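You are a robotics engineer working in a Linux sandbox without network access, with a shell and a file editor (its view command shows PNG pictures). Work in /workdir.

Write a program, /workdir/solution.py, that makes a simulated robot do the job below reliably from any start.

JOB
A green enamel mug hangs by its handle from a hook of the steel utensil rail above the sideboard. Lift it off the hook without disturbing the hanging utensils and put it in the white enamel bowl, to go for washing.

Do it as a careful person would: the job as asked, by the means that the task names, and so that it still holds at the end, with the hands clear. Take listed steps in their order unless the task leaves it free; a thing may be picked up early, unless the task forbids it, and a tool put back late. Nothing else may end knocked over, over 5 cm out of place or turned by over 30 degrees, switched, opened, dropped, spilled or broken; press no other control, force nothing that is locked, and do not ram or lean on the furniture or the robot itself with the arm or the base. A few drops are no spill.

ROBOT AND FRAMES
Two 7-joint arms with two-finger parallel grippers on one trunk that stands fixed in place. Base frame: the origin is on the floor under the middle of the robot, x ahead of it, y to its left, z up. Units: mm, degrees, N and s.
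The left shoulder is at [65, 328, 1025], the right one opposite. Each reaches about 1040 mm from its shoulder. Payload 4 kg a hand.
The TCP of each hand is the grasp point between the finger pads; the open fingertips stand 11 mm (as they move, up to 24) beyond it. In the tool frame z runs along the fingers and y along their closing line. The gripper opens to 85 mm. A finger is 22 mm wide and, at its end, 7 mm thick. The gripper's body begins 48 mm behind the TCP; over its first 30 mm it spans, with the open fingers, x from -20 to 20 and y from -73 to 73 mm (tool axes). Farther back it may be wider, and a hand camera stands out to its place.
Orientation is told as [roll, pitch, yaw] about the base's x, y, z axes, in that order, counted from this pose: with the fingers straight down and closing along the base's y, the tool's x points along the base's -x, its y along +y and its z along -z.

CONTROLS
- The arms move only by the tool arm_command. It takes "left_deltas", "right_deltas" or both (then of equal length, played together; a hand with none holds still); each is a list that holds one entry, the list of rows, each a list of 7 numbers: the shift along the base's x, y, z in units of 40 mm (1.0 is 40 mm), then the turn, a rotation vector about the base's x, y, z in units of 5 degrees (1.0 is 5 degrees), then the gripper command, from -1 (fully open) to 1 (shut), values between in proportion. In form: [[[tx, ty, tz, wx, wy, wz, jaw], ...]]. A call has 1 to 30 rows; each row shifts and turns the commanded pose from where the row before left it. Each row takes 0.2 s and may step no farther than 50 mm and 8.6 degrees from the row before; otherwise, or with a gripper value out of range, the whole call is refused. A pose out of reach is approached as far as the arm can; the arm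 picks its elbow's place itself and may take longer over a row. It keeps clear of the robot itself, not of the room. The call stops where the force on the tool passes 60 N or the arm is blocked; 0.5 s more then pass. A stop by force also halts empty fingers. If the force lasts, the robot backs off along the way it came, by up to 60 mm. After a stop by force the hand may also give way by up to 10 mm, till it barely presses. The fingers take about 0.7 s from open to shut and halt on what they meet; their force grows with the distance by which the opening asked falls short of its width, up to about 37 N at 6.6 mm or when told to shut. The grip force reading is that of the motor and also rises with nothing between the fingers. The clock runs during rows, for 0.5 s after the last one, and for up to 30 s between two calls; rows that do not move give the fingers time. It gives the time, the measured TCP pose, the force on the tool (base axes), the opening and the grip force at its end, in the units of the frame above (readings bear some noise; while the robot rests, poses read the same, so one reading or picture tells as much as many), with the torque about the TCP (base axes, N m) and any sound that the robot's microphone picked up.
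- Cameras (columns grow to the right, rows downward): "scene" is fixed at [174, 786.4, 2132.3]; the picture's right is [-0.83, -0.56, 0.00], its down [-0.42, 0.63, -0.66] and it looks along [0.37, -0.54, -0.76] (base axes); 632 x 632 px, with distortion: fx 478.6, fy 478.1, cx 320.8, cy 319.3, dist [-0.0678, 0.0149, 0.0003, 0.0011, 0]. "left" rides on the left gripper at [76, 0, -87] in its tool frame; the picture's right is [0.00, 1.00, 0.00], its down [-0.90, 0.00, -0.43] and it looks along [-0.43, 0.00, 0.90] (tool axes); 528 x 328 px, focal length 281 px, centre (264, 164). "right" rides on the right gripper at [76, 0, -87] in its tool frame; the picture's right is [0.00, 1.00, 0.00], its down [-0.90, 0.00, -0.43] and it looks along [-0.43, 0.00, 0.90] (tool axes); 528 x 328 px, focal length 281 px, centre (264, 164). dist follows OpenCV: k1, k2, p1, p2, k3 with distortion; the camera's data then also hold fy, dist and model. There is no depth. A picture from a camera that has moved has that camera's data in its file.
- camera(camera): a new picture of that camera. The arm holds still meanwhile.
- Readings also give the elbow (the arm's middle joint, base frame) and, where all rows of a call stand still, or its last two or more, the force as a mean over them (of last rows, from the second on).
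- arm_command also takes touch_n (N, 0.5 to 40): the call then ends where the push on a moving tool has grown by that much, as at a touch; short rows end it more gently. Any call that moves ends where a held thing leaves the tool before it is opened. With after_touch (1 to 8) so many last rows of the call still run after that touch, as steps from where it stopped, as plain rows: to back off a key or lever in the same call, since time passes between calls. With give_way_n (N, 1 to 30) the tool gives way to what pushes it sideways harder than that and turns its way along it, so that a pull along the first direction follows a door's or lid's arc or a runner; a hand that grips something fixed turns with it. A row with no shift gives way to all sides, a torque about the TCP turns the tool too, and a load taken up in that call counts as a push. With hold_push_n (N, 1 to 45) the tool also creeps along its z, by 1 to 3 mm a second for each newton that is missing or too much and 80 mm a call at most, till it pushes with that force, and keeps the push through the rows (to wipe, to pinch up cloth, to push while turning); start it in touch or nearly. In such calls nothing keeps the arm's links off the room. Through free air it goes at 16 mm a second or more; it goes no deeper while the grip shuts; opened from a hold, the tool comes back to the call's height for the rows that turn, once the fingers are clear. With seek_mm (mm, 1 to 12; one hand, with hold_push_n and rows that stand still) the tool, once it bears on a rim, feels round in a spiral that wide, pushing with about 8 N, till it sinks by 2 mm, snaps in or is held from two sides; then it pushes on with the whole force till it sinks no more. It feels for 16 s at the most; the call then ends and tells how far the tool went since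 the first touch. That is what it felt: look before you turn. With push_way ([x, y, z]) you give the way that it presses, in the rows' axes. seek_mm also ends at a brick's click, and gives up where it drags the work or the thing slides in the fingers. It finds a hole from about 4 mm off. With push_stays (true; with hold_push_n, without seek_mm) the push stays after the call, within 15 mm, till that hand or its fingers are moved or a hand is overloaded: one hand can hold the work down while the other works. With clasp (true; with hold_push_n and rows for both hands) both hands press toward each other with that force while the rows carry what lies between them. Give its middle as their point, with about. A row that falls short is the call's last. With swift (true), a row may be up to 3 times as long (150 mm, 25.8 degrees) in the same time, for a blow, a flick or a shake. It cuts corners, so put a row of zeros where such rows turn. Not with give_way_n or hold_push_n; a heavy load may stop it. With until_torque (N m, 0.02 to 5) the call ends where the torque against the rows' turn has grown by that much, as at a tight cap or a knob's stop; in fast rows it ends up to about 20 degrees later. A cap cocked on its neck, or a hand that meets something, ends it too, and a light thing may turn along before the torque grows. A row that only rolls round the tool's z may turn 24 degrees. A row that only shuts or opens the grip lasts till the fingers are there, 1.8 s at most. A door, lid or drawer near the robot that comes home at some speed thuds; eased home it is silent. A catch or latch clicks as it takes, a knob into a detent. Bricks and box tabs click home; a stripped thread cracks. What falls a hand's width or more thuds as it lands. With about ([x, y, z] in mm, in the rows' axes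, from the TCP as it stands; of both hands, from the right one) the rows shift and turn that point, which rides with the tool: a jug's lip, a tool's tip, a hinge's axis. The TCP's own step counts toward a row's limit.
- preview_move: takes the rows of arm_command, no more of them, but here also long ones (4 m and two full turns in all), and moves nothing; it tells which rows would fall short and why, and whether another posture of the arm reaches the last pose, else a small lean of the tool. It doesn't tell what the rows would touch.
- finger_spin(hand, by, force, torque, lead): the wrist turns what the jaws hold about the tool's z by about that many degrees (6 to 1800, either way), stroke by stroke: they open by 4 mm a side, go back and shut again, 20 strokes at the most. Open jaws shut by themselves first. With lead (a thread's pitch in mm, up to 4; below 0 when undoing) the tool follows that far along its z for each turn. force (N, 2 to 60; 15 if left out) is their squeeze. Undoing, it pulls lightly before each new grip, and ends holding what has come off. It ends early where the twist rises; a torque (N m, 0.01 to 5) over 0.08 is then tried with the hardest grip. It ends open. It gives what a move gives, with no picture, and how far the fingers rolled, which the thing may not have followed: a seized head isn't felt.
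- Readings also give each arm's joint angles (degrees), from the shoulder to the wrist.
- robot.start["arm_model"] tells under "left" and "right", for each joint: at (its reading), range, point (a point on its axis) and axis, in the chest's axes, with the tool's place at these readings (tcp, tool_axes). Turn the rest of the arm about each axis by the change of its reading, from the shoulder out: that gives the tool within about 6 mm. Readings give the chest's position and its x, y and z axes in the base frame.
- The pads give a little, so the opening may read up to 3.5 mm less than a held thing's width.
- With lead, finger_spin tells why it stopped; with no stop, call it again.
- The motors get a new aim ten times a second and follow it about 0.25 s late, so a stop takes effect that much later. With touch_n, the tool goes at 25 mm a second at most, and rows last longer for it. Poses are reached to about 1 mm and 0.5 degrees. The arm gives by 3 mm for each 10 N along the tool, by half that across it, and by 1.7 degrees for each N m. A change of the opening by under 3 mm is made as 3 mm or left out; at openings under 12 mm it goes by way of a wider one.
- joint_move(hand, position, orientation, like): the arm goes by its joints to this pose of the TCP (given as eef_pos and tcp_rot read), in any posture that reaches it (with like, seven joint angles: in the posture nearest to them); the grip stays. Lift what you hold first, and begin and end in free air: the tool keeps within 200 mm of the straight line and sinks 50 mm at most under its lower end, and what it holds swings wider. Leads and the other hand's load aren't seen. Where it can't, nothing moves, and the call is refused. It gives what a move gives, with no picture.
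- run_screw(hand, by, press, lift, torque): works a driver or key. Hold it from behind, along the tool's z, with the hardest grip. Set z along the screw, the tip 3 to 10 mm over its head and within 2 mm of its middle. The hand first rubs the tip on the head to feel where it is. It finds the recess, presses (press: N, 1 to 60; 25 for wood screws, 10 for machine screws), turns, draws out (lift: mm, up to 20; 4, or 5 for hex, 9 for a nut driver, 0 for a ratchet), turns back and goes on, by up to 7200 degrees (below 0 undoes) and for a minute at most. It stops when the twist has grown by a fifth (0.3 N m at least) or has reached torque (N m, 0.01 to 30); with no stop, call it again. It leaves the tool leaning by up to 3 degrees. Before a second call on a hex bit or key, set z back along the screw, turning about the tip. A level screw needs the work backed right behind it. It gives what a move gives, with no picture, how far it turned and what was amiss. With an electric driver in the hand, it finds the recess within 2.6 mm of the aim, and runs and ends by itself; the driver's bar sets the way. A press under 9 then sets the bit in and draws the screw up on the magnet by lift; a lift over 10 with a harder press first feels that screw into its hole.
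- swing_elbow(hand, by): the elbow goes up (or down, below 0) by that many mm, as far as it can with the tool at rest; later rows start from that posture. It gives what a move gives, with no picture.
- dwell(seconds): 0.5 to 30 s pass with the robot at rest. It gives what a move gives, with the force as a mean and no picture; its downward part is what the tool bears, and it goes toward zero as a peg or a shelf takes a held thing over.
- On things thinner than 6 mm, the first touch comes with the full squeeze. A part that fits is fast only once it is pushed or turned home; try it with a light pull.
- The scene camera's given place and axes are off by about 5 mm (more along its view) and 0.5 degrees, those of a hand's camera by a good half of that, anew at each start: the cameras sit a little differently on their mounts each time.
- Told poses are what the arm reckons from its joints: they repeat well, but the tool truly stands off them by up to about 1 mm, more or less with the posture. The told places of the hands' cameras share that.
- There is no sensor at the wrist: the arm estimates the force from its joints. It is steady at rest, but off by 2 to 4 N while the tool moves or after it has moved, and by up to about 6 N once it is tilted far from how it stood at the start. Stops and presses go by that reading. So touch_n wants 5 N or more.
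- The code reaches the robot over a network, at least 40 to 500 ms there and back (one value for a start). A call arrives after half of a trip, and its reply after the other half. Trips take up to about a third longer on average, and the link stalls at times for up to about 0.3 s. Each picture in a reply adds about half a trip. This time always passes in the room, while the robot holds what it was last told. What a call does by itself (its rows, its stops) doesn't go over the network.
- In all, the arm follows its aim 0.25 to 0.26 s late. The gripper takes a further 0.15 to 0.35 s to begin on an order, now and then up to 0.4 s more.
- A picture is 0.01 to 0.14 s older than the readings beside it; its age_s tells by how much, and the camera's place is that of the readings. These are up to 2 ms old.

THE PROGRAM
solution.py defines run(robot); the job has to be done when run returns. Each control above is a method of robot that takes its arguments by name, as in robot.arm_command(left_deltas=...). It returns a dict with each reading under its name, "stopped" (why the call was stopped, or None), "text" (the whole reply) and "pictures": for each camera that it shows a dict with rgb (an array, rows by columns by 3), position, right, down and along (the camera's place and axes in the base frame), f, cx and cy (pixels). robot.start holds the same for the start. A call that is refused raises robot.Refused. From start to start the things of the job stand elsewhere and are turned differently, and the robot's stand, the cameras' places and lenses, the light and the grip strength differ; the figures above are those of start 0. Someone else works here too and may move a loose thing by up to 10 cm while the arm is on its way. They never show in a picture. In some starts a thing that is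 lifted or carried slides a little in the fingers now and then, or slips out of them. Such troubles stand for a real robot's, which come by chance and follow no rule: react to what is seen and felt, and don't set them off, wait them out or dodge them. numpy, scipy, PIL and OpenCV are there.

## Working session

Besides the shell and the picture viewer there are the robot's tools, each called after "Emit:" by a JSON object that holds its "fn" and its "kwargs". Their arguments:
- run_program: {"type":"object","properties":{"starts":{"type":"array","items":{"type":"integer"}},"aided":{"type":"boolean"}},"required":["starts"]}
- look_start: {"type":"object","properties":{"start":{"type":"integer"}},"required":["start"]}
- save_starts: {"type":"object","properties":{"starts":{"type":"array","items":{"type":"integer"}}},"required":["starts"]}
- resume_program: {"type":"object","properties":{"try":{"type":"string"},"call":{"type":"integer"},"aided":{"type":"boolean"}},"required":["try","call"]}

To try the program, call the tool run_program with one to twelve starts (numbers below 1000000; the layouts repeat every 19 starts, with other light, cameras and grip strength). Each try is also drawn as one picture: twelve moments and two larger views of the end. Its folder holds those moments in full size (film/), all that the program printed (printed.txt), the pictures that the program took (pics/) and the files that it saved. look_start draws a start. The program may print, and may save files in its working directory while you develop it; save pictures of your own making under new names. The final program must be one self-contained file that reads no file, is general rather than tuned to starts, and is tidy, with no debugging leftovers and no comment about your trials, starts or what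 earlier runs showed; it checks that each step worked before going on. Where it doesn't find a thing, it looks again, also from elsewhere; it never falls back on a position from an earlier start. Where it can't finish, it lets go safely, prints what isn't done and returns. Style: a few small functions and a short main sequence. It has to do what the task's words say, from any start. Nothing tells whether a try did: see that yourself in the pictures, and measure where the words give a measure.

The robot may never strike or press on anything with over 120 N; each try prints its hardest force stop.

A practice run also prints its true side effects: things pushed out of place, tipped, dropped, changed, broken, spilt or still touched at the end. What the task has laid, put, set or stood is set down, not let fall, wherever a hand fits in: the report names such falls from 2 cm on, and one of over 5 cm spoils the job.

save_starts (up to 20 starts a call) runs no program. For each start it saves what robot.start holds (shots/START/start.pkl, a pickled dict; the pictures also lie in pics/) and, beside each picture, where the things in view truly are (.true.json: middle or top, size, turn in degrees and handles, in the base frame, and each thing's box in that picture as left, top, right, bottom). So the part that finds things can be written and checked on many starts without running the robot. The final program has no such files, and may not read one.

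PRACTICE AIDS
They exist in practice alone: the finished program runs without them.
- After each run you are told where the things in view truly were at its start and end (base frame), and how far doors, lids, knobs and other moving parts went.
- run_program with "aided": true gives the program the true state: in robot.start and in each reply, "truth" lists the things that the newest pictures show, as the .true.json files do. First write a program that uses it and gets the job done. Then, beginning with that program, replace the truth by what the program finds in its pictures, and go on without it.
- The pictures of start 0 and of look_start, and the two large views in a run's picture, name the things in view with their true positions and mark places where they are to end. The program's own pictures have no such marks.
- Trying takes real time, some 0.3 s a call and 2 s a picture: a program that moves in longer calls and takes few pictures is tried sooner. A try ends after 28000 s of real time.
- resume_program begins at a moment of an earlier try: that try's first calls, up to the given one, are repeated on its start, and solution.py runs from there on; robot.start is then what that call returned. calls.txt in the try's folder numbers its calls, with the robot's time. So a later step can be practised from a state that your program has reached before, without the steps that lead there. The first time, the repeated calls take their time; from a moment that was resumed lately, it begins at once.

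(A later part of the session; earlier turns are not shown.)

```bash
cd /workdir; ls; ls dev runs; cat dev/base.py; cat dev/e3.py
```

```text
dev
pics
runs
shots
solution.py
start0
dev:
base.py
bowl1.py
cam.py
clear.py
e1.py
e2.py
e3.py
fit.pkl
fitmodel.py
fitmodel2.py
ik1.py
kin.py
m0.png
m1.png
m2.png
m3.png
mont.py
per0.py
room.py
summ.py
v.png

runs:
002_start0
003_start16
005_start7
import numpy as np, cv2, pickle
from scipy.spatial.transform import Rotation as Rot
R0=np.diag([-1.,1,-1])
UP=np.array([0,0,1.])
def unit(v): v=np.asarray(v,float); return v/np.linalg.norm(v)
def axes(z,x):
    z=unit(z); x=unit(np.asarray(x,float)-z*np.dot(x,z)); return np.column_stack([x,np.cross(z,x),z])
CAM_AT=np.array([76,0,-87.]); CAM_AX=np.column_stack([[0,1,0],unit([-.903,0,-.43]),unit([-.43,0,.903])])
class Arm:
    def __init__(s,robot,hand):
        s.r=robot; s.h=hand; s.last=robot.start; s.jaw=-1.; s.log=[]
    @property
    def p(s): return np.array(s.last[s.h+'_eef_pos'],float)
    @property
    def R(s): return Rot.from_euler('xyz',s.last[s.h+'_tcp_rot'],degrees=True).as_matrix()@R0
    def say(s,tag=''):
        l=s.last;h=s.h
        print(tag,'t',l['clock'],'p',l[h+'_eef_pos'],'rot',l[h+'_tcp_rot'],'F',l[h+'_force'],'T',l[h+'_ft_torque'],'w',l[h+'_width'],l[h+'_finger_force'],'q',l[h+'_joint angles'],'elb',l[h+'_elbow'],'stop',l['stopped'])
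    def rows(s,rows,**k):
        for i in range(0,len(rows),30):
            s.last=s.r.arm_command(**{s.h+'_deltas':[[list(map(float,r)) for r in rows[i:i+30]]]},**k)
            if s.last['stopped']: break
        return s.last['stopped']
    def move(s,p,R=None,step=30,turn=6,**k):
        R=s.R if R is None else R
        d=np.asarray(p)-s.p; w=Rot.from_matrix(R@s.R.T).as_rotvec(degrees=True)
        n=int(max(1,np.ceil(np.linalg.norm(d)/step),np.ceil(np.linalg.norm(w)/turn)))
        return s.rows([[*(d/n/40),*(w/n/5),s.jaw]]*n,**k)
    def grip(s,j):
        s.jaw=j; return s.rows([[0]*6+[j]]*2)
    def look(s,cam=None):
        cam=cam or s.h
        r=s.r.camera(camera=cam); pic=dict(r['pictures'][cam]); pic['tcp']=s.p; pic['R']=s.R; pic['cam']=cam; pic['truth']=r.get('truth'); pic['width']=s.last[s.h+'_width']
        s.log.append(pic); return pic
def cam_pose(eye,target,down):
    a=unit(np.asarray(target)-eye); d=unit(np.asarray(down,float)-a*np.dot(down,a)); C=np.column_stack([np.cross(d,a),d,a])
    R=C@CAM_AX.T
    return np.asarray(eye)-R@CAM_AT,R
def truth(r,name):
    t=r['truth']; t=t['things'] if isinstance(t,dict) else t
    return [x for x in t if x['name']==name][0]
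def tr(a,name):
    r=a.r.camera(camera='scene')
    try: x=truth(r,name); return x['centre'],x['yaw'],x['tilt']
    except Exception: return None
def run(robot):
    m=truth(robot.start,'enamel mug'); b=truth(robot.start,'enamel bowl')
    M=np.array(m['centre']); B=np.array(b['centre'])
    a=Arm(robot,'left' if M[1]>0 else 'right')
    Z=Rot.from_euler('z',m['yaw']-89,degrees=True).as_matrix()
    t=np.radians(21); ax=Z@[0,-np.cos(t),np.sin(t)]; h=Z@[0,np.sin(t),np.cos(t)]; n=Z@[-1,0,0]; right=Z@[0,-1,0]
    O=M-41*ax-19.5*h
    def go(tag,p,R=None,**k):
        R=a.R if R is None else R
        a.move(p,R,**k); a.say(tag); print('  err',np.round(a.p-p,1), np.round(Rot.from_matrix(R@a.R.T).as_rotvec(degrees=True),1))
    def view(eye,tg,down=UP):
        go('view',*cam_pose(np.array(eye,float),tg,down)); a.look()
    view(B+[-20,0,300],B,[1,0,0])
    s=1 if M[1]>0 else -1
    view([300,s*330,1330],[700,s*330,1550])
    C=O+41*ax
    view(C+220*n-50*UP,C+15*UP)
    view(C+190*n+80*right-70*UP,C+15*UP)
    phi,beta=np.radians([40,35]); r=n*np.cos(phi)-h*np.sin(phi); u=r*np.cos(beta)+ax*np.sin(beta); sd=ax*np.cos(beta)-r*np.sin(beta)
    G=O+64*ax; RG=axes(-u,-sd)
    go('pre',G+80*u,RG); a.look()
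    go('in',G,RG,touch_n=8); a.look(); print(tr(a,'enamel mug'))
    a.grip(1); a.say('grip'); a.look(); print(tr(a,'enamel mug'))
    piv=O+69.5*h+55*ax; p0,R1=a.p,a.R
    for dx,dz,th in((3,6,4),(7,13,10),(10,17,15),(14,20,20),(18,22,20),(22,24,20),(30,26,20),(50,26,20)):
        Q=Rot.from_rotvec(-right*np.radians(th)).as_matrix()
        go('un%d'%dx,piv+Q@(p0-piv)+dx*n+dz*UP,Q@R1,touch_n=8)
        if dx in(14,22): a.look(); print(tr(a,'enamel mug'))
    go('out',a.p+90*n-40*UP); a.look(); print(tr(a,'enamel mug'))
    RP=axes(-(right*np.cos(beta)+UP*np.sin(beta)),-(UP*np.cos(beta)-right*np.sin(beta)))
    hd=Rot.from_euler('z',-130,degrees=True).apply(right)
    P=np.r_[B[:2],862+64]-6*hd
    go('hover',P+[0,0,160],RP); a.look(); print(tr(a,'enamel mug'))
    go('low',P+[0,0,25],RP); a.look(); print(tr(a,'enamel mug'))
    go('touch',P+[0,0,-8],RP,touch_n=5,step=3); a.look(); print(tr(a,'enamel mug'),tr(a,'enamel bowl'))
    a.grip(-1); a.look(); print(tr(a,'enamel mug'))
    go('back',a.p-80*RP[:,2]); a.look(); print(tr(a,'enamel mug'),tr(a,'enamel bowl'))
    view(B+[-20,0,300],B,[1,0,0])
    pickle.dump(a.log,open('log.pkl','wb'))
```

```bash
cd /workdir; cat dev/per0.py; cat dev/fitmodel2.py; cat dev/bowl1.py
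```

```text
import sys; sys.path.insert(0,'dev')
from cam import *
from base import *
from scipy.ndimage import map_coordinates
from scipy.optimize import least_squares
CAM_AT=np.array([76.3,0,-86.5])
def sample(img,uv): return map_coordinates(img,[uv[...,1]-.5,uv[...,0]-.5],order=1,mode='nearest')
def mount_error(pics,tip=8.):
    light=np.log(cv2.GaussianBlur(np.max([p['rgb'].mean(2) for p in pics],0),(0,0),.8)+10)
    t=np.linspace(.15,.85,8)[:,None]; pts=[];outs=[]
    for s in(1,-1):
        c=np.array([[11,49.5,tip],[11,42.5,tip],[-11,42.5,tip],[-11,42.5,tip-32]])*[1,s,1]
        for a,b,o in zip(c,c[1:],([0,-1],[-s*.98,-.18],[-s*.92,.4])): pts.append(a+t*(b-a)); outs.append(np.tile(o,(8,1)))
    pts=(np.vstack(pts)-CAM_AT)@CAM_AX; outs=np.vstack(outs); best=np.zeros(3); p=pics[0]
    for st in(1.,.2):
        g=best+st*np.stack(np.meshgrid(*[np.arange(-9,10)]*3),-1).reshape(-1,3)
        q=pts-g[:,None]; uv=q[...,:2]/q[...,2:]*p['f']+[p['cx'],p['cy']]
        sc=(sample(light,uv+outs)-sample(light,uv-outs)).mean(1); best=g[sc.argmax()]
    return best,sc.max()
def fix(c,off):
    c=dict(c); c['position']=c['position']+np.column_stack([c['right'],c['down'],c['along']])@off; return c
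def outline(c):
    f=cv2.GaussianBlur(c['rgb'].astype(np.float32),(0,0),.7)
    g=(f[...,1]-f[...,0])/(f[...,1]+f[...,0]+20); lum=np.log(f.mean(2)+10)
    m=(g>0.03).astype(np.uint8); n,lab,st,_=cv2.connectedComponentsWithStats(m); k=1+np.argmax(st[1:,4])
    keep=np.isin(lab,[j for j in range(1,n) if st[j,4]>st[k,4]*.02]).astype(np.uint8)
    cs,_=cv2.findContours(keep,cv2.RETR_LIST,cv2.CHAIN_APPROX_NONE)
    p=np.vstack([x[:,0] for x in cs if len(x)>20])[::2]+.5
    p=p[(p[:,1]>2)&(p[:,1]<326)&(p[:,0]>2)&(p[:,0]<526)]
    sm=cv2.GaussianBlur(keep.astype(np.float32),(0,0),2.); gy,gx=np.gradient(sm); N=-np.stack([sample(gx,p),sample(gy,p)],1); N/=np.linalg.norm(N,axis=1,keepdims=True)+1e-9
    s=np.arange(-2,7,.25); q=p[:,None]+s[None,:,None]*N[:,None]; d=N[:,None]*.6
    G=sample(g,q-d)-sample(g,q+d); Lm=abs(sample(lum,q-d)-sample(lum,q+d))
    sc=np.maximum(G,0)+.3*Lm*(sample(g,q-2*d)>sample(g,q+3*d))
    return q[np.arange(len(p)),sc.argmax(1)]
from per0 import *
from scipy.interpolate import CubicSpline
np.set_printoptions(precision=2,suppress=True)
T=np.linspace(0,2*np.pi,48,endpoint=False); D=np.stack([np.cos(np.linspace(0,2*np.pi,180,endpoint=False)),np.sin(np.linspace(0,2*np.pi,180,endpoint=False))])
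def ring(r,z): return np.stack([r*np.cos(T),r*np.sin(T),z+0*T],1)
def hull_sd(p,q): return (p@D-(q@D).max(0)).max(1)
def sd(c,p,O,R,sh):
    r0,r1,rb,H,tr=sh[:5]; hp=sh[5:].reshape(-1,2)
    W=lambda P:O+P@R.T
    top=proj(c,W(ring(r1,H)))
    b=hull_sd(p,np.vstack([proj(c,W(ring(rb,0))),proj(c,W(ring(r0,3))),top]))
    hs=CubicSpline(np.arange(len(hp)),hp)(np.linspace(0,len(hp)-1,80))
    P=W(np.stack([hs[:,0],0*hs[:,0],hs[:,1]],1)); q=proj(c,P); rad=tr*c['f']/((P-c['position'])@c['along'])
    b=np.minimum(b,(np.linalg.norm(p[:,None]-q,axis=2)-rad).min(1))
    if (c['position']-W(np.array([0,0,H])))@R[:,2]>0: b=np.maximum(b,-hull_sd(p,top))
    return b
L=pickle.load(open('runs/003_start16/log.pkl','rb')); V=[L[i] for i in (3,4,5,10,11)]
L2=pickle.load(open('runs/002_start0/log.pkl','rb')); V2=[L2[i] for i in (1,2,3,10)]
for tip in (7,8,9,11): print(tip,mount_error(V,tip),mount_error(V2,tip))
V=[fix(c,mount_error(V)[0]) for c in V]; V2=[fix(c,mount_error(V2)[0]) for c in V2]
t=np.radians(21); a=np.array([0,-np.cos(t),np.sin(t)]); h=np.array([0,np.sin(t),np.cos(t)]); Rm=np.column_stack([h,np.cross(a,h),a])
sh0=np.array([37,38,34,79,5, 40,15, 54,18, 66,25, 70,38, 69,55, 59,65, 38,65.])
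PS=[outline(c) for c in V+V2]
O0=[np.array([666,367.6,1525.1]),np.array([716,417.3,1525.1])]
def unpack(x):
    sh=x[:len(sh0)]; out=[]
    for k,(vs) in enumerate((V,V2)):
        y=x[len(sh0)+6*k:][:6]; O=O0[k]+y[:3]; R=Rot.from_rotvec(y[3:6]/57.3).as_matrix()@Rm
        out+=[(c,O,R) for c in vs]
    return sh,out
def res(x):
    sh,out=unpack(x); r=[sd(c,p,O,R,sh) for (c,O,R),p in zip(out,PS)]
    return np.concatenate(r+[(sh-sh0)[5:]*.3])
x=np.r_[sh0,np.zeros(12)]
for fs in (3,.7):
    s=least_squares(res,x,loss='cauchy',f_scale=fs,max_nfev=40); x=s.x
sh,out=unpack(x); print(sh[:5],np.round(sh[5:].reshape(-1,2),1).tolist()); print(x[len(sh0):].reshape(2,6), np.median(abs(s.fun)))
ims=[]
for (c,O,R),p in list(zip(out,PS))[2:8]:
    S=3; im=cv2.resize(c['rgb'][...,::-1],None,fx=S,fy=S,interpolation=cv2.INTER_CUBIC); m=(p.max(0)+p.min(0))/2
    gx,gy=np.meshgrid(np.arange(-100,100,.5),np.arange(-100,100,.5)); g=np.stack([gx.ravel(),gy.ravel()],1)+m
    d=np.concatenate([sd(c,g[i:i+20000],O,R,sh) for i in range(0,len(g),20000)])
    for q in g[abs(d)<.2]: cv2.circle(im,(int(q[0]*S),int(q[1]*S)),0,(0,0,255))
    for q in p: cv2.circle(im,(int(q[0]*S),int(q[1]*S)),1,(255,0,0))
    im=cv2.getRectSubPix(im,(580,600),tuple(m*S)); ims.append(im[::-1,::-1])
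cv2.imwrite('dev/v.png',np.vstack([np.hstack(ims[:3]),np.hstack(ims[3:])]))
pickle.dump(out,open('dev/fit.pkl','wb'))
from per0 import *
import json,time
BOWL_R=84.
def project(pic,P):
    d=P-pic['position']; z=np.maximum(d@pic['along'],1)
    return np.stack([d@pic['right']/z*pic['f']+pic['cx'],d@pic['down']/z*pic['f']+pic['cy']],-1)
def grid(*ax): return np.stack(np.meshgrid(*ax),-1).reshape(-1,len(ax))
def rim_score(pic,cs,gap):
    t=np.linspace(0,2*np.pi,40,endpoint=False); ring=np.stack([np.cos(t),np.sin(t),0*t],1)
    blue=np.log(cv2.GaussianBlur(pic['rgb'][...,2].astype(np.float32),(0,0),gap/3)+15)
    a,b=(project(pic,cs[:,None]+ring*(BOWL_R+g)) for g in(-gap,gap))
    seen=((b>1)&(b<np.array(blue.shape[::-1])-1)).all(-1)
    c=np.clip(sample(blue,a)-sample(blue,b),-.3,.7)/.7
    return (c*seen).sum(1)/np.maximum(seen.sum(1),24)
def find_bowl(pic):
    uv=grid(np.arange(0,528,8),np.arange(-24,328,8)); rays=pic['along']+np.outer(uv[:,0]-pic['cx'],pic['right'])/pic['f']+np.outer(uv[:,1]-pic['cy'],pic['down'])/pic['f']
    rays=rays[rays[:,2]<-.3]
    cs=np.vstack([pic['position']-rays/rays[:,2:]*h for h in np.geomspace(170,520,14)])
    s=rim_score(pic,cs,9); out=[]
    for k in range(3):
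        c=c0=cs[s.argmax()]; s[np.linalg.norm(project(pic,cs)-project(pic,c0),axis=1)<40]=-1
        for gap,st in((6,3),(3,1.5),(1.5,.6)):
            r=np.arange(-5,6)*st; g=c+grid(r,r,r*1.5); sc=rim_score(pic,g,gap); c=g[sc.argmax()]
        out.append((rim_score(pic,c[None],4)[0],c))
    return sorted(out,key=lambda x:-x[0])
np.set_printoptions(precision=1,suppress=True)
E=[]
for i in range(38):
    s=pickle.load(open(f'../shots/{i}/start.pkl','rb')); t={x['name']:x for x in json.load(open(f'../shots/{i}/pics/000_scene.true.json'))['things']}
    B=np.array(t['enamel bowl']['centre'])+[0,0,30]; h='left' if B[1]>0 else 'right'; o='left' if h=='right' else 'right'
    t0=time.time(); r=find_bowl(s['pictures'][h]); r2=find_bowl(s['pictures'][o]); E.append(r[0][1]-B)
    print(i,'%.2f %.2f other %.2f'%(r[0][0],r[1][0],r2[0][0]),r[0][1]-B,end=' | ' if i%2==0 else '\n')
print(np.mean(E,0),np.std(E,0),time.time()-t0)
```

```bash
cd /workdir; cat dev/cam.py dev/mont.py dev/kin.py dev/ik1.py dev/room.py dev/clear.py; cat shots/0/*.true.json | head -c 3000; ls shots/0 shots/0/pics
```

```text
import numpy as np,cv2,pickle
def proj(c,P):
    d=np.asarray(P,float)-c['position']; z=d@np.array(c['along'])
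    x,y=d@np.array(c['right'])/z,d@np.array(c['down'])/z
    if 'dist' in c:
        k1,k2,p1,p2,k3=c['dist']; r=x*x+y*y; s=1+k1*r+k2*r*r+k3*r**3
        x,y=x*s+2*p1*x*y+p2*(r+2*x*x),y*s+p1*(r+2*y*y)+2*p2*x*y
    return np.stack([c['cx']+c['f']*x,c['cy']+c.get('fy',c['f'])*y],-1)
def ortho(c,O,e1,e2,lim,res):
    u=np.arange(lim[0],lim[1],res);v=np.arange(lim[3],lim[2],-res)
    P=O+u[None,:,None]*np.array(e1)+v[:,None,None]*np.array(e2)
    m=(proj(c,P)-.5).astype(np.float32)
    im=cv2.remap(np.ascontiguousarray(c['rgb'][...,::-1]),m[...,0],m[...,1],cv2.INTER_CUBIC)
    o=im.copy()
    for a in range(int(np.ceil(lim[0]/10))*10,int(lim[1]),10):
        x=int((a-lim[0])/res); cv2.line(o,(x,0),(x,im.shape[0]),(255,0,0),1); cv2.putText(im,str(a),(x+2,12),0,.4,(0,0,255));cv2.putText(o,str(a),(x+2,12),0,.4,(0,0,255))
    for a in range(int(np.ceil(lim[2]/10))*10,int(lim[3]),10):
        y=int((lim[3]-a)/res); cv2.line(o,(0,y),(im.shape[1],y),(255,0,0),1); cv2.putText(im,str(a),(2,y-2),0,.4,(0,0,255));cv2.putText(o,str(a),(2,y-2),0,.4,(0,0,255))
    return cv2.addWeighted(im,.7,o,.3,0)
import sys,pickle,numpy as np,cv2
# mont.py log.pkl out scale cols idx...
log=pickle.load(open(sys.argv[1],'rb')); sc=float(sys.argv[3]); cols=int(sys.argv[4]); idx=list(map(int,sys.argv[5:])) or range(len(log))
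ims=[]
for i in idx:
    im=log[i]['rgb'][...,::-1].copy()
    if log[i].get('down',[0,0,-1])[2]>0.5 and im.shape[0]<400: im=im[::-1,::-1].copy()
    im=cv2.resize(im,None,fx=sc,fy=sc,interpolation=cv2.INTER_CUBIC); cv2.putText(im,str(i),(5,20),0,.7,(0,255,255),2); ims.append(im)
h=max(i.shape[0] for i in ims);w=max(i.shape[1] for i in ims)
W=np.zeros((h*((len(ims)+cols-1)//cols),w*cols,3),np.uint8)
for j,im in enumerate(ims): W[(j//cols)*h:(j//cols)*h+im.shape[0],(j%cols)*w:(j%cols)*w+im.shape[1]]=im
cv2.imwrite(sys.argv[2],W)
from base import *
from scipy.optimize import least_squares
class Kin:
    def __init__(s,start,hand):
        m=start['arm_model'][hand]; s.at=np.array(m['at']); s.pt=np.array(m['point'])+start['chest position']; s.ax=np.array(m['axis']); s.ax/=np.linalg.norm(s.ax,axis=1)[:,None]
        s.tcp=np.array(m['tcp'])+start['chest position']; s.R=np.array(m['tool_axes']).T; s.lim=np.array(m['range'])
    def fk(s,q):
        R=np.eye(3);t=np.zeros(3);pts=[];axs=[]
        Qs=Rot.from_rotvec(s.ax*np.radians(np.array(q)-s.at)[:,None]).as_matrix()
        for p,Q,a in zip(s.pt,Qs,s.ax):
            pts.append(R@p+t); axs.append(R@a); t=t+R@(p-Q@p); R=R@Q
        return R@s.tcp+t,R@s.R,np.array(pts),np.array(axs)
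    def ik(s,p,R,q0,sw):
        "sw: elbow swivel, degrees from straight up, + to the left"
        w=p-310*R[:,2]; sh=s.pt[1]; d=w-sh; L=np.linalg.norm(d); d/=L
        if L>733: return None
        x=(421**2-314.5**2+L*L)/(2*L); up=unit(UP-d*d[2]); e=sh+x*d+np.sqrt(max(421**2-x*x,0))*(up*np.cos(np.radians(sw))+np.cross(up,d)*np.sin(np.radians(sw)))
        q=np.array(q0,float)
        for it in range(60):
            a,b,pts,axs=s.fk(q); r=np.r_[p-a,200*Rot.from_matrix(R@b.T).as_rotvec(),.1*(e-pts[3])]
            J=np.vstack([np.cross(axs,a-pts).T,200*axs.T,.1*(np.cross(axs,pts[3]-pts)*(np.arange(7)<3)[:,None]).T])
            dq=np.degrees(np.linalg.solve(J.T@J+np.eye(7)*2,J.T@r)); q+=dq*min(1,20/abs(dq).max())
            if abs(dq).max()<.05: break
        return q
from kin import *
import json
np.set_printoptions(precision=0,suppress=True,linewidth=170)
def frames(i):
    s=pickle.load(open(f'../shots/{i}/start.pkl','rb')); t={x['name']:x for x in json.load(open(f'../shots/{i}/pics/000_scene.true.json'))['things']}
    m=t['enamel mug']; M=np.array(m['centre']); hand='left' if M[1]>0 else 'right'
    Z=Rot.from_euler('z',m['yaw']-89,degrees=True).as_matrix(); k=np.radians(21)
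    ax=Z@[0,-np.cos(k),np.sin(k)]; h=Z@[0,np.sin(k),np.cos(k)]
    return s,hand,M-41*ax-19.5*h,ax,h,Z@[-1,0,0],Z@[0,-1,0],np.array(t['enamel bowl']['centre'])
if __name__=='__main__':
  for i in (0,1,3,7,8,9,15):
    s,hand,O,ax,h,n,right,B=frames(i); K=Kin(s,hand); print(i,hand,K.at)
    for phi,beta,th in((40,35,0),(40,35,20),(45,35,12),(45,38,12)):
        ph,be=np.radians([phi,beta]); r=n*np.cos(ph)-h*np.sin(ph); u=r*np.cos(be)+ax*np.sin(be); sd=ax*np.cos(be)-r*np.sin(be)
        G=O+64*ax; RG=axes(-u,-sd); piv=O+69.5*h+55*ax; Q=Rot.from_rotvec(-right*np.radians(th)).as_matrix()
        p=piv+Q@(G-piv)+(22*n+23*UP)*(th>0); out=[]
        for sw in(-60,-30,0,30,60):
            q=K.ik(p,Q@RG,np.array([-40,30,0,45,-70,60,-150])*(1 if hand=='right' else np.array([1,1,1,1,-1,1,-1])),sw); out.append(q[4:] if q is not None else None)
        print('  ',phi,beta,th,*out)
from ik1 import *
from cam import proj
# boxes in start-0 coordinates
BOXES={'wall':((770,-2000,0),(900,2000,2500)),'pillar':((300,-450,0),(770,-175,2500)),'cab':((543,497,1005),(770,1330,1632)),'table':((290,-55,0),(770,1500,855)),'lantern':((360,550,855),(460,650,1090)),'utens':((670,-60,1300),(770,240,1660)),'mug':((677,325,1485),(770,440,1665))}
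def to_room(P,O,n,right): d=P-O; return np.stack([716-d@n,417.3-d@right,P[...,2]],-1)
def clearance(K,q,O,n,right,skip=()):
    p,R,pts,axs=K.fk(q); S=[(x,48) for a,b in((pts[1],pts[3]),(pts[3],pts[5]),(pts[5],p-110*R[:,2])) for x in np.linspace(a,b,6)]
    S+=[(p+R@v,r) for v,r in(((0,48,0),14),((0,-48,0),14),((0,55,-60),22),((0,-55,-60),22),((76,0,-92),24),((58,35,-150),22),((58,-35,-150),22))]
    P=to_room(np.array([x for x,r in S]),O,n,right); r=np.array([r for x,r in S])
    o={k:(np.linalg.norm(np.maximum(np.maximum(np.array(a)-P,P-np.array(b)),0),axis=1)-r).min() for k,(a,b) in BOXES.items() if k not in skip}
    k=min(o,key=o.get); return round(o[k]),k
def camera(p,R): C=R@CAM_AX; return dict(position=p+R@CAM_AT,right=C[:,0],down=C[:,1],along=C[:,2],f=281,cx=264,cy=164)
if __name__=='__main__':
  for i in (0,1,2,3,4,7,8,9,15):
    s,hand,O,ax,h,n,right,B=frames(i); K=Kin(s,hand); sg=1 if hand=='left' else -1; mir=np.array([sg,1,sg,1,sg,1,sg]); S=K.pt[1]; C=O+41*ax
    eye=S+[260,-80,290]; p,R=cam_pose(eye,eye+[400,30,230],[0,-.5,1])
    q1=K.ik(p,R,np.array([40,0,0,110,80,50,150])*mir,0)
    pa,Ra=cam_pose(C+230*n+70*right-70*UP,C+15*UP,UP+.5*right); q2=K.ik(pa,Ra,q1,0)
    path=min(clearance(K,K.at+(q1-K.at)*t,O,n,right) for t in np.linspace(0,1,30)); path2=min(clearance(K,q1+(q2-q1)*t,O,n,right) for t in np.linspace(0,1,30))
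    print(i,hand[0],p,q1*mir,'px',proj(camera(p,R),C),path,'|',q2*mir,path2)
from base import *
from scipy.interpolate import CubicSpline
np.set_printoptions(precision=1,suppress=True,linewidth=150)
t=np.radians(21); a=np.array([0,-np.cos(t),np.sin(t)]); h=np.array([0,np.sin(t),np.cos(t)]); n=np.array([-1.,0,0])
O=np.array([0,31.3,-32.9])  # rel truth centre
hp=np.array([[38,17],[54.5,20.5],[64.2,25.6],[69.8,36.6],[69.5,55.4],[61.2,66.9],[38,67]]); hs=CubicSpline(np.arange(7),hp)(np.linspace(0,6,80))
HP=O+hs[:,:1]*h+hs[:,1:]*a
hk=np.array([(7,100),(7,51),(3,47),(-7,45.5),(-17,46.5),(-21.5,51),(-21.5,64.)])
hk=np.vstack([np.linspace(p,q,12) for p,q in zip(hk,hk[1:])]); HK=np.stack([hk[:,0],4+0*hk[:,0],hk[:,1]],1)
RAIL=np.stack([np.full(100,15.),np.linspace(60,-400,100),np.full(100,98.)],1)
PIV=HP[HP[:,2].argmax()]
def mug_sd(P):
    d=P-O; z=d@a; r=np.linalg.norm(d-z[...,None]*a,axis=-1)
    b=np.hypot(np.maximum(r-39,0),np.maximum(abs(z-41)-41,0))+np.minimum(np.maximum(r-39,abs(z-41)-41),0)
    return b,np.linalg.norm(P[...,None,:]-HP,axis=-1).min(-1)-5
BOX=[((0,46,-7),(11,4,19)),((0,52,-15),(9,6,14)),((0,54,-36),(14,12,12)),((0,36,-63),(20,37,15)),((0,0,-130),(42,42,52)),((76,0,-95),(18,18,18)),((55,0,-150),(20,48,15))]
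def grip_sd(P,p,R,boxes=BOX):
    q=(P-p)@R; q[...,1]=abs(q[...,1]); o=[]
    for c,s in boxes:
        d=abs(q-c)-s; o.append(np.linalg.norm(np.maximum(d,0),axis=-1)+np.minimum(d.max(-1),0))
    return np.min(o,0)
def grasp(phi,beta,d,back=0):
    phi,beta=np.radians([phi,beta]); r=n*np.cos(phi)-h*np.sin(phi); u=r*np.cos(beta)+a*np.sin(beta); s=a*np.cos(beta)-r*np.sin(beta)
    return O+(82-d)*a+back*u,axes(-u,-s)
def inv(P,dx,dz,th,ps=0):  # world point -> frame of the moved mug
    Q=Rot.from_euler('xy',[ps,th],degrees=True).as_matrix()
    return (P-PIV-[dx,0,dz])@Q+PIV
def corners(p,R):
    return np.array([p+R@(np.array(c)*[1,m,1]+np.array(s)*[i,j,k]) for c,s in BOX for m in(1,-1) for i in(1,-1) for j in(1,-1) for k in(1,-1)])
if __name__=='__main__':
    print('piv',PIV,'rest',[x.min()-1.8 for x in mug_sd(HK)])
    for th,ps in ((0,0),(10,0),(20,0),(30,0),(40,0),(0,-10),(20,-10),(20,10),(35,10)):
        line=[]
        for dx in (0,-5,-10,-14,-18,-21.5,-25,-30,-35):
            zs=np.arange(0,40,.5); cl=np.array([min(x.min() for x in mug_sd(inv(HK,dx,dz,th,ps)))-1.8 for dz in zs]); line.append('%d:%.1f(%.1f)'%(dx,zs[cl.argmax()],cl.max()))
        print(th,ps,' '.join(line))
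    for phi in (35,42,50,57):
      for beta in (30,37,45):
        p,R=grasp(phi,beta,18); out=[]
        for dx,dz,th in((0,0,0),(-10,12,20),(-21.5,22,20),(-21.5,20,0),(-10,19,0)):
            out.append(grip_sd(inv(HK,dx,dz,th),p,R).min()-1.8)
        reach=[]
        for dx,dz,th in((0,0,0),(-18,20,0),(-18,20,20),(-18,20,30)):
            Q=Rot.from_euler('y',th,degrees=True).as_matrix(); w=Q@(p-310*R[:,2]-PIV)+PIV+[dx,0,dz]; reach.append(np.linalg.norm(w+[716,-313,1558]-[65,-328,1025]))
        print(phi,beta,'hook',np.array(out),'handle %.1f'%(grip_sd(HP.copy(),p,R).min()-5),'hook2 %.0f'%grip_sd(HK-[0,100,0],p,R).min(),'wall %.0f'%(54-corners(p,R)[:,0].max()),'reach',np.array(reach))
shots/0:
pics
start.pkl

shots/0/pics:
000_left.json
000_left.png
000_left.true.json
000_right.json
000_right.png
000_right.true.json
000_scene.json
000_scene.png
000_scene.true.jsoncat: 'shots/0/*.true.json': No such file or directory
```

View /workdir/start0/pics/000_scene.png

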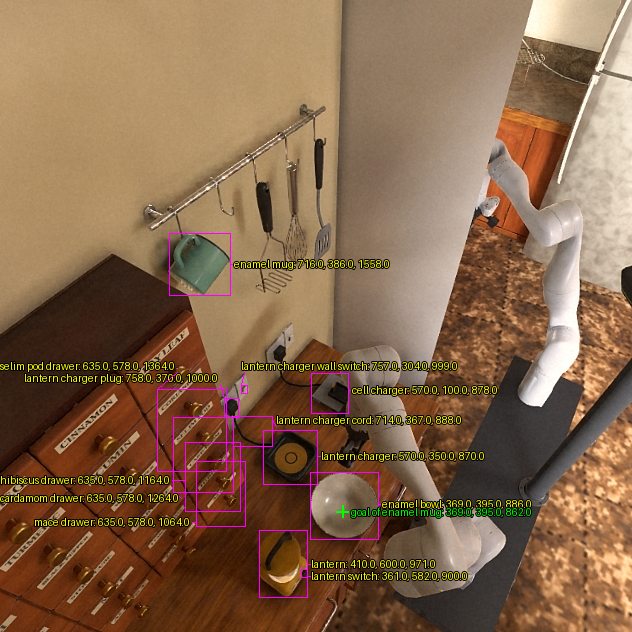

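```bash
cd /workdir; python dev/mont.py runs/005_start7/log.pkl dev/m0.png 0.75 4; ls runs/005_start7; cat shots/0/pics/000_scene.true.json | python -c "
import json,sys
d=json.load(sys.stdin)
for t in d['things']: print({k:v for k,v in t.items() if k!='box'})
print([k for k in d])"
```

```text
calls.txt
film
film.png
log.pkl
pics
printed.txt
solution.py
{'name': 'enamel mug', 'centre': [716.0, 386.0, 1558.0], 'size': [117.0, 78.0, 82.0], 'yaw': 89.0, 'tilt': 69, 'foot_top_z': [1488.0, 1628.0], 'handles': [[716.0, 400.0, 1608.0]]}
{'name': 'enamel bowl', 'centre': [369.0, 395.0, 886.0], 'size': [170.0, 162.0, 61.0], 'yaw': 90.0, 'tilt': 0, 'foot_top_z': [855.0, 916.0]}
{'name': 'dispenser bottle', 'centre': [662.0, -560.0, 1114.0], 'size': [274.0, 274.0, 439.0], 'yaw': -115.0, 'tilt': 0, 'foot_top_z': [895.0, 1334.0]}
{'name': 'lantern charger', 'centre': [570.0, 350.0, 870.0], 'size': [125.0, 125.0, 30.0], 'yaw': -90.0, 'tilt': 0, 'foot_top_z': [855.0, 885.0]}
{'name': 'lantern', 'centre': [410.0, 600.0, 971.0], 'size': [92.0, 92.0, 233.0], 'yaw': -90.0, 'tilt': 0, 'foot_top_z': [855.0, 1088.0], 'handles': [[410.0, 600.0, 1080.0]]}
{'name': 'lantern switch', 'centre': [361.0, 582.0, 900.0], 'moves': 'turns', 'axis': [0.0, -1.0, 0.0], 'pivot': [365.0, 582.0, 899.0], 'now': -9.0, 'shut_open': [-9.0, 9.0]}
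{'name': 'rechargeable cell', 'centre': [391.0, 102.0, 871.0], 'size': [63.0, 33.0, 33.0], 'yaw': -10.0, 'tilt': 9, 'foot_top_z': [852.0, 890.0]}
{'name': 'hibiscus drawer', 'centre': [635.0, 578.0, 1164.0], 'handles': [[557.0, 578.0, 1160.0]], 'moves': 'slides', 'axis': [-1.0, 0.0, 0.0], 'now': 0.0, 'shut_open': [0.0, 117.0]}
{'name': 'mace drawer', 'centre': [635.0, 578.0, 1064.0], 'handles': [[557.0, 578.0, 1060.0]], 'moves': 'slides', 'axis': [-1.0, 0.0, 0.0], 'now': 0.0, 'shut_open': [0.0, 117.0]}
{'name': 'sprung minus contact', 'centre': [524.0, 100.0, 893.0], 'moves': 'slides', 'axis': [-1.0, 0.0, 0.0], 'now': -0.0, 'shut_open': [0.0, 4.0]}
{'name': 'cardamom drawer', 'centre': [635.0, 578.0, 1264.0], 'handles': [[557.0, 578.0, 1260.0]], 'moves': 'slides', 'axis': [-1.0, 0.0, 0.0], 'now': 0.0, 'shut_open': [0.0, 117.0]}
{'name': 'lantern charger plug', 'centre': [758.0, 370.0, 1000.0], 'size': [36.0, 40.0, 43.0], 'yaw': -90.0, 'tilt': 90, 'foot_top_z': [980.0, 1020.0]}
{'name': 'cell charger', 'centre': [570.0, 100.0, 878.0], 'size': [110.0, 130.0, 46.0], 'yaw': -90.0, 'tilt': 0, 'foot_top_z': [855.0, 901.0]}
{'name': 'lantern charger wall switch', 'centre': [757.0, 304.0, 999.0], 'moves': 'turns', 'axis': [0.0, -1.0, 0.0], 'pivot': [761.0, 304.0, 1000.0], 'now': 9.0, 'shut_open': [-9.0, 9.0]}
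{'name': 'lantern charger cord', 'centre': [714.0, 367.0, 888.0], 'corners': [[750.0, 368.0, 898.0], [750.0, 368.0, 913.0], [633.0, 350.0, 867.0], [633.0, 350.0, 867.0]], 'top_z': 970.0}
{'name': 'selim pod drawer', 'centre': [635.0, 578.0, 1364.0], 'handles': [[557.0, 578.0, 1360.0]], 'moves': 'slides', 'axis': [-1.0, 0.0, 0.0], 'now': 0.0, 'shut_open': [0.0, 117.0]}
['time_s', 'things']
```

View /workdir/dev/m0.png

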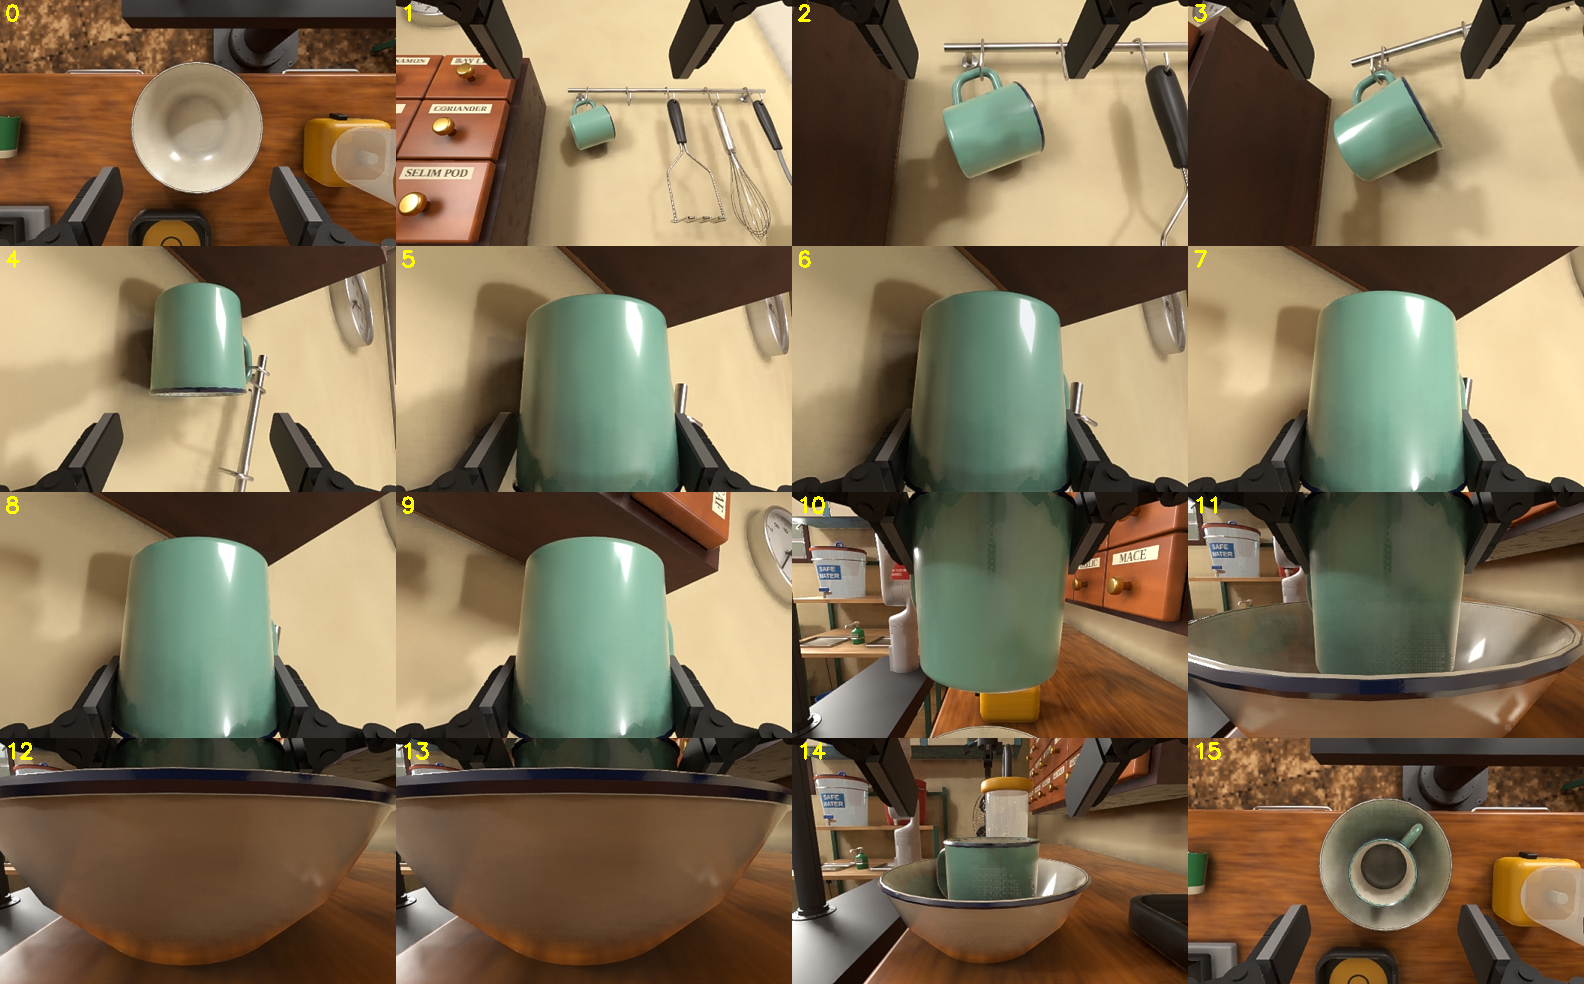

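```bash
cd /workdir; ls runs/005_start7/pics | head -12; cat runs/005_start7/pics/$(ls runs/005_start7/pics | grep json | sed -n 5p) | head -c 600; echo; head -c 900 runs/005_start7/calls.txt; python - <<'E'
import cv2,numpy as np
ims=[cv2.resize(cv2.imread(f'shots/{i}/pics/000_scene.png'),(260,260),interpolation=cv2.INTER_AREA) for i in range(24)]
for i,m in enumerate(ims): cv2.putText(m,str(i),(3,18),0,.6,(0,255,255),2)
cv2.imwrite('dev/m0.png',np.vstack([np.hstack(ims[i:i+6]) for i in range(0,24,6)]))
E
```

```text
000_left.json
000_left.png
000_right.json
000_right.png
000_scene.json
000_scene.png
002_right.json
002_right.png
005_right.json
005_right.png
007_right.json
007_right.png
{"position": [301.2, -329.4, 1330.3], "right": [0.0014, 1.0, -0.0066], "down": [-0.4851, 0.0065, 0.8745], "along": [0.8745, 0.002, 0.4851], "f": 280.9, "cx": 264.0, "cy": 164.0, "age_s": 0.015}
1 1.4 s arm_command
2 1.4 s camera
3 6.0 s arm_command
4 6.0 s camera
5 8.6 s arm_command
6 8.6 s camera
7 10.2 s arm_command
8 10.2 s camera
9 13.0 s arm_command
10 13.1 s camera
11 16.8 s arm_command
12 16.8 s camera
13 16.9 s camera
14 19.0 s arm_command
15 19.1 s camera
16 19.1 s camera
17 20.1 s arm_command
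18 21.2 s arm_command
19 22.1 s arm_command
20 23.2 s arm_command
21 23.2 s camera
22 23.3 s camera
23 24.4 s arm_command
24 25.1 s arm_command
25 25.2 s camera
26 25.3 s camera
27 26.1 s arm_command
28 26.9 s arm_command
29 28.3 s arm_command
30 28.3 s camera
31 28.4 s camera
32 32.4 s arm_command
33 32.4 s camera
34 32.5 s camera
35 34.2 s arm_command
36 34.3 s camera
37 34.4 s camera
38 37.2 s arm_command
39 37.3 s camera
40 37.4 s camera
41 37.5 s camera
42 38.8 s arm_command
43 38.9 s camera
44 39.0 s camera
45 40.3 s arm_command
46 40.4 s camera
47 40.5 s camera
48 40.5 s c
```

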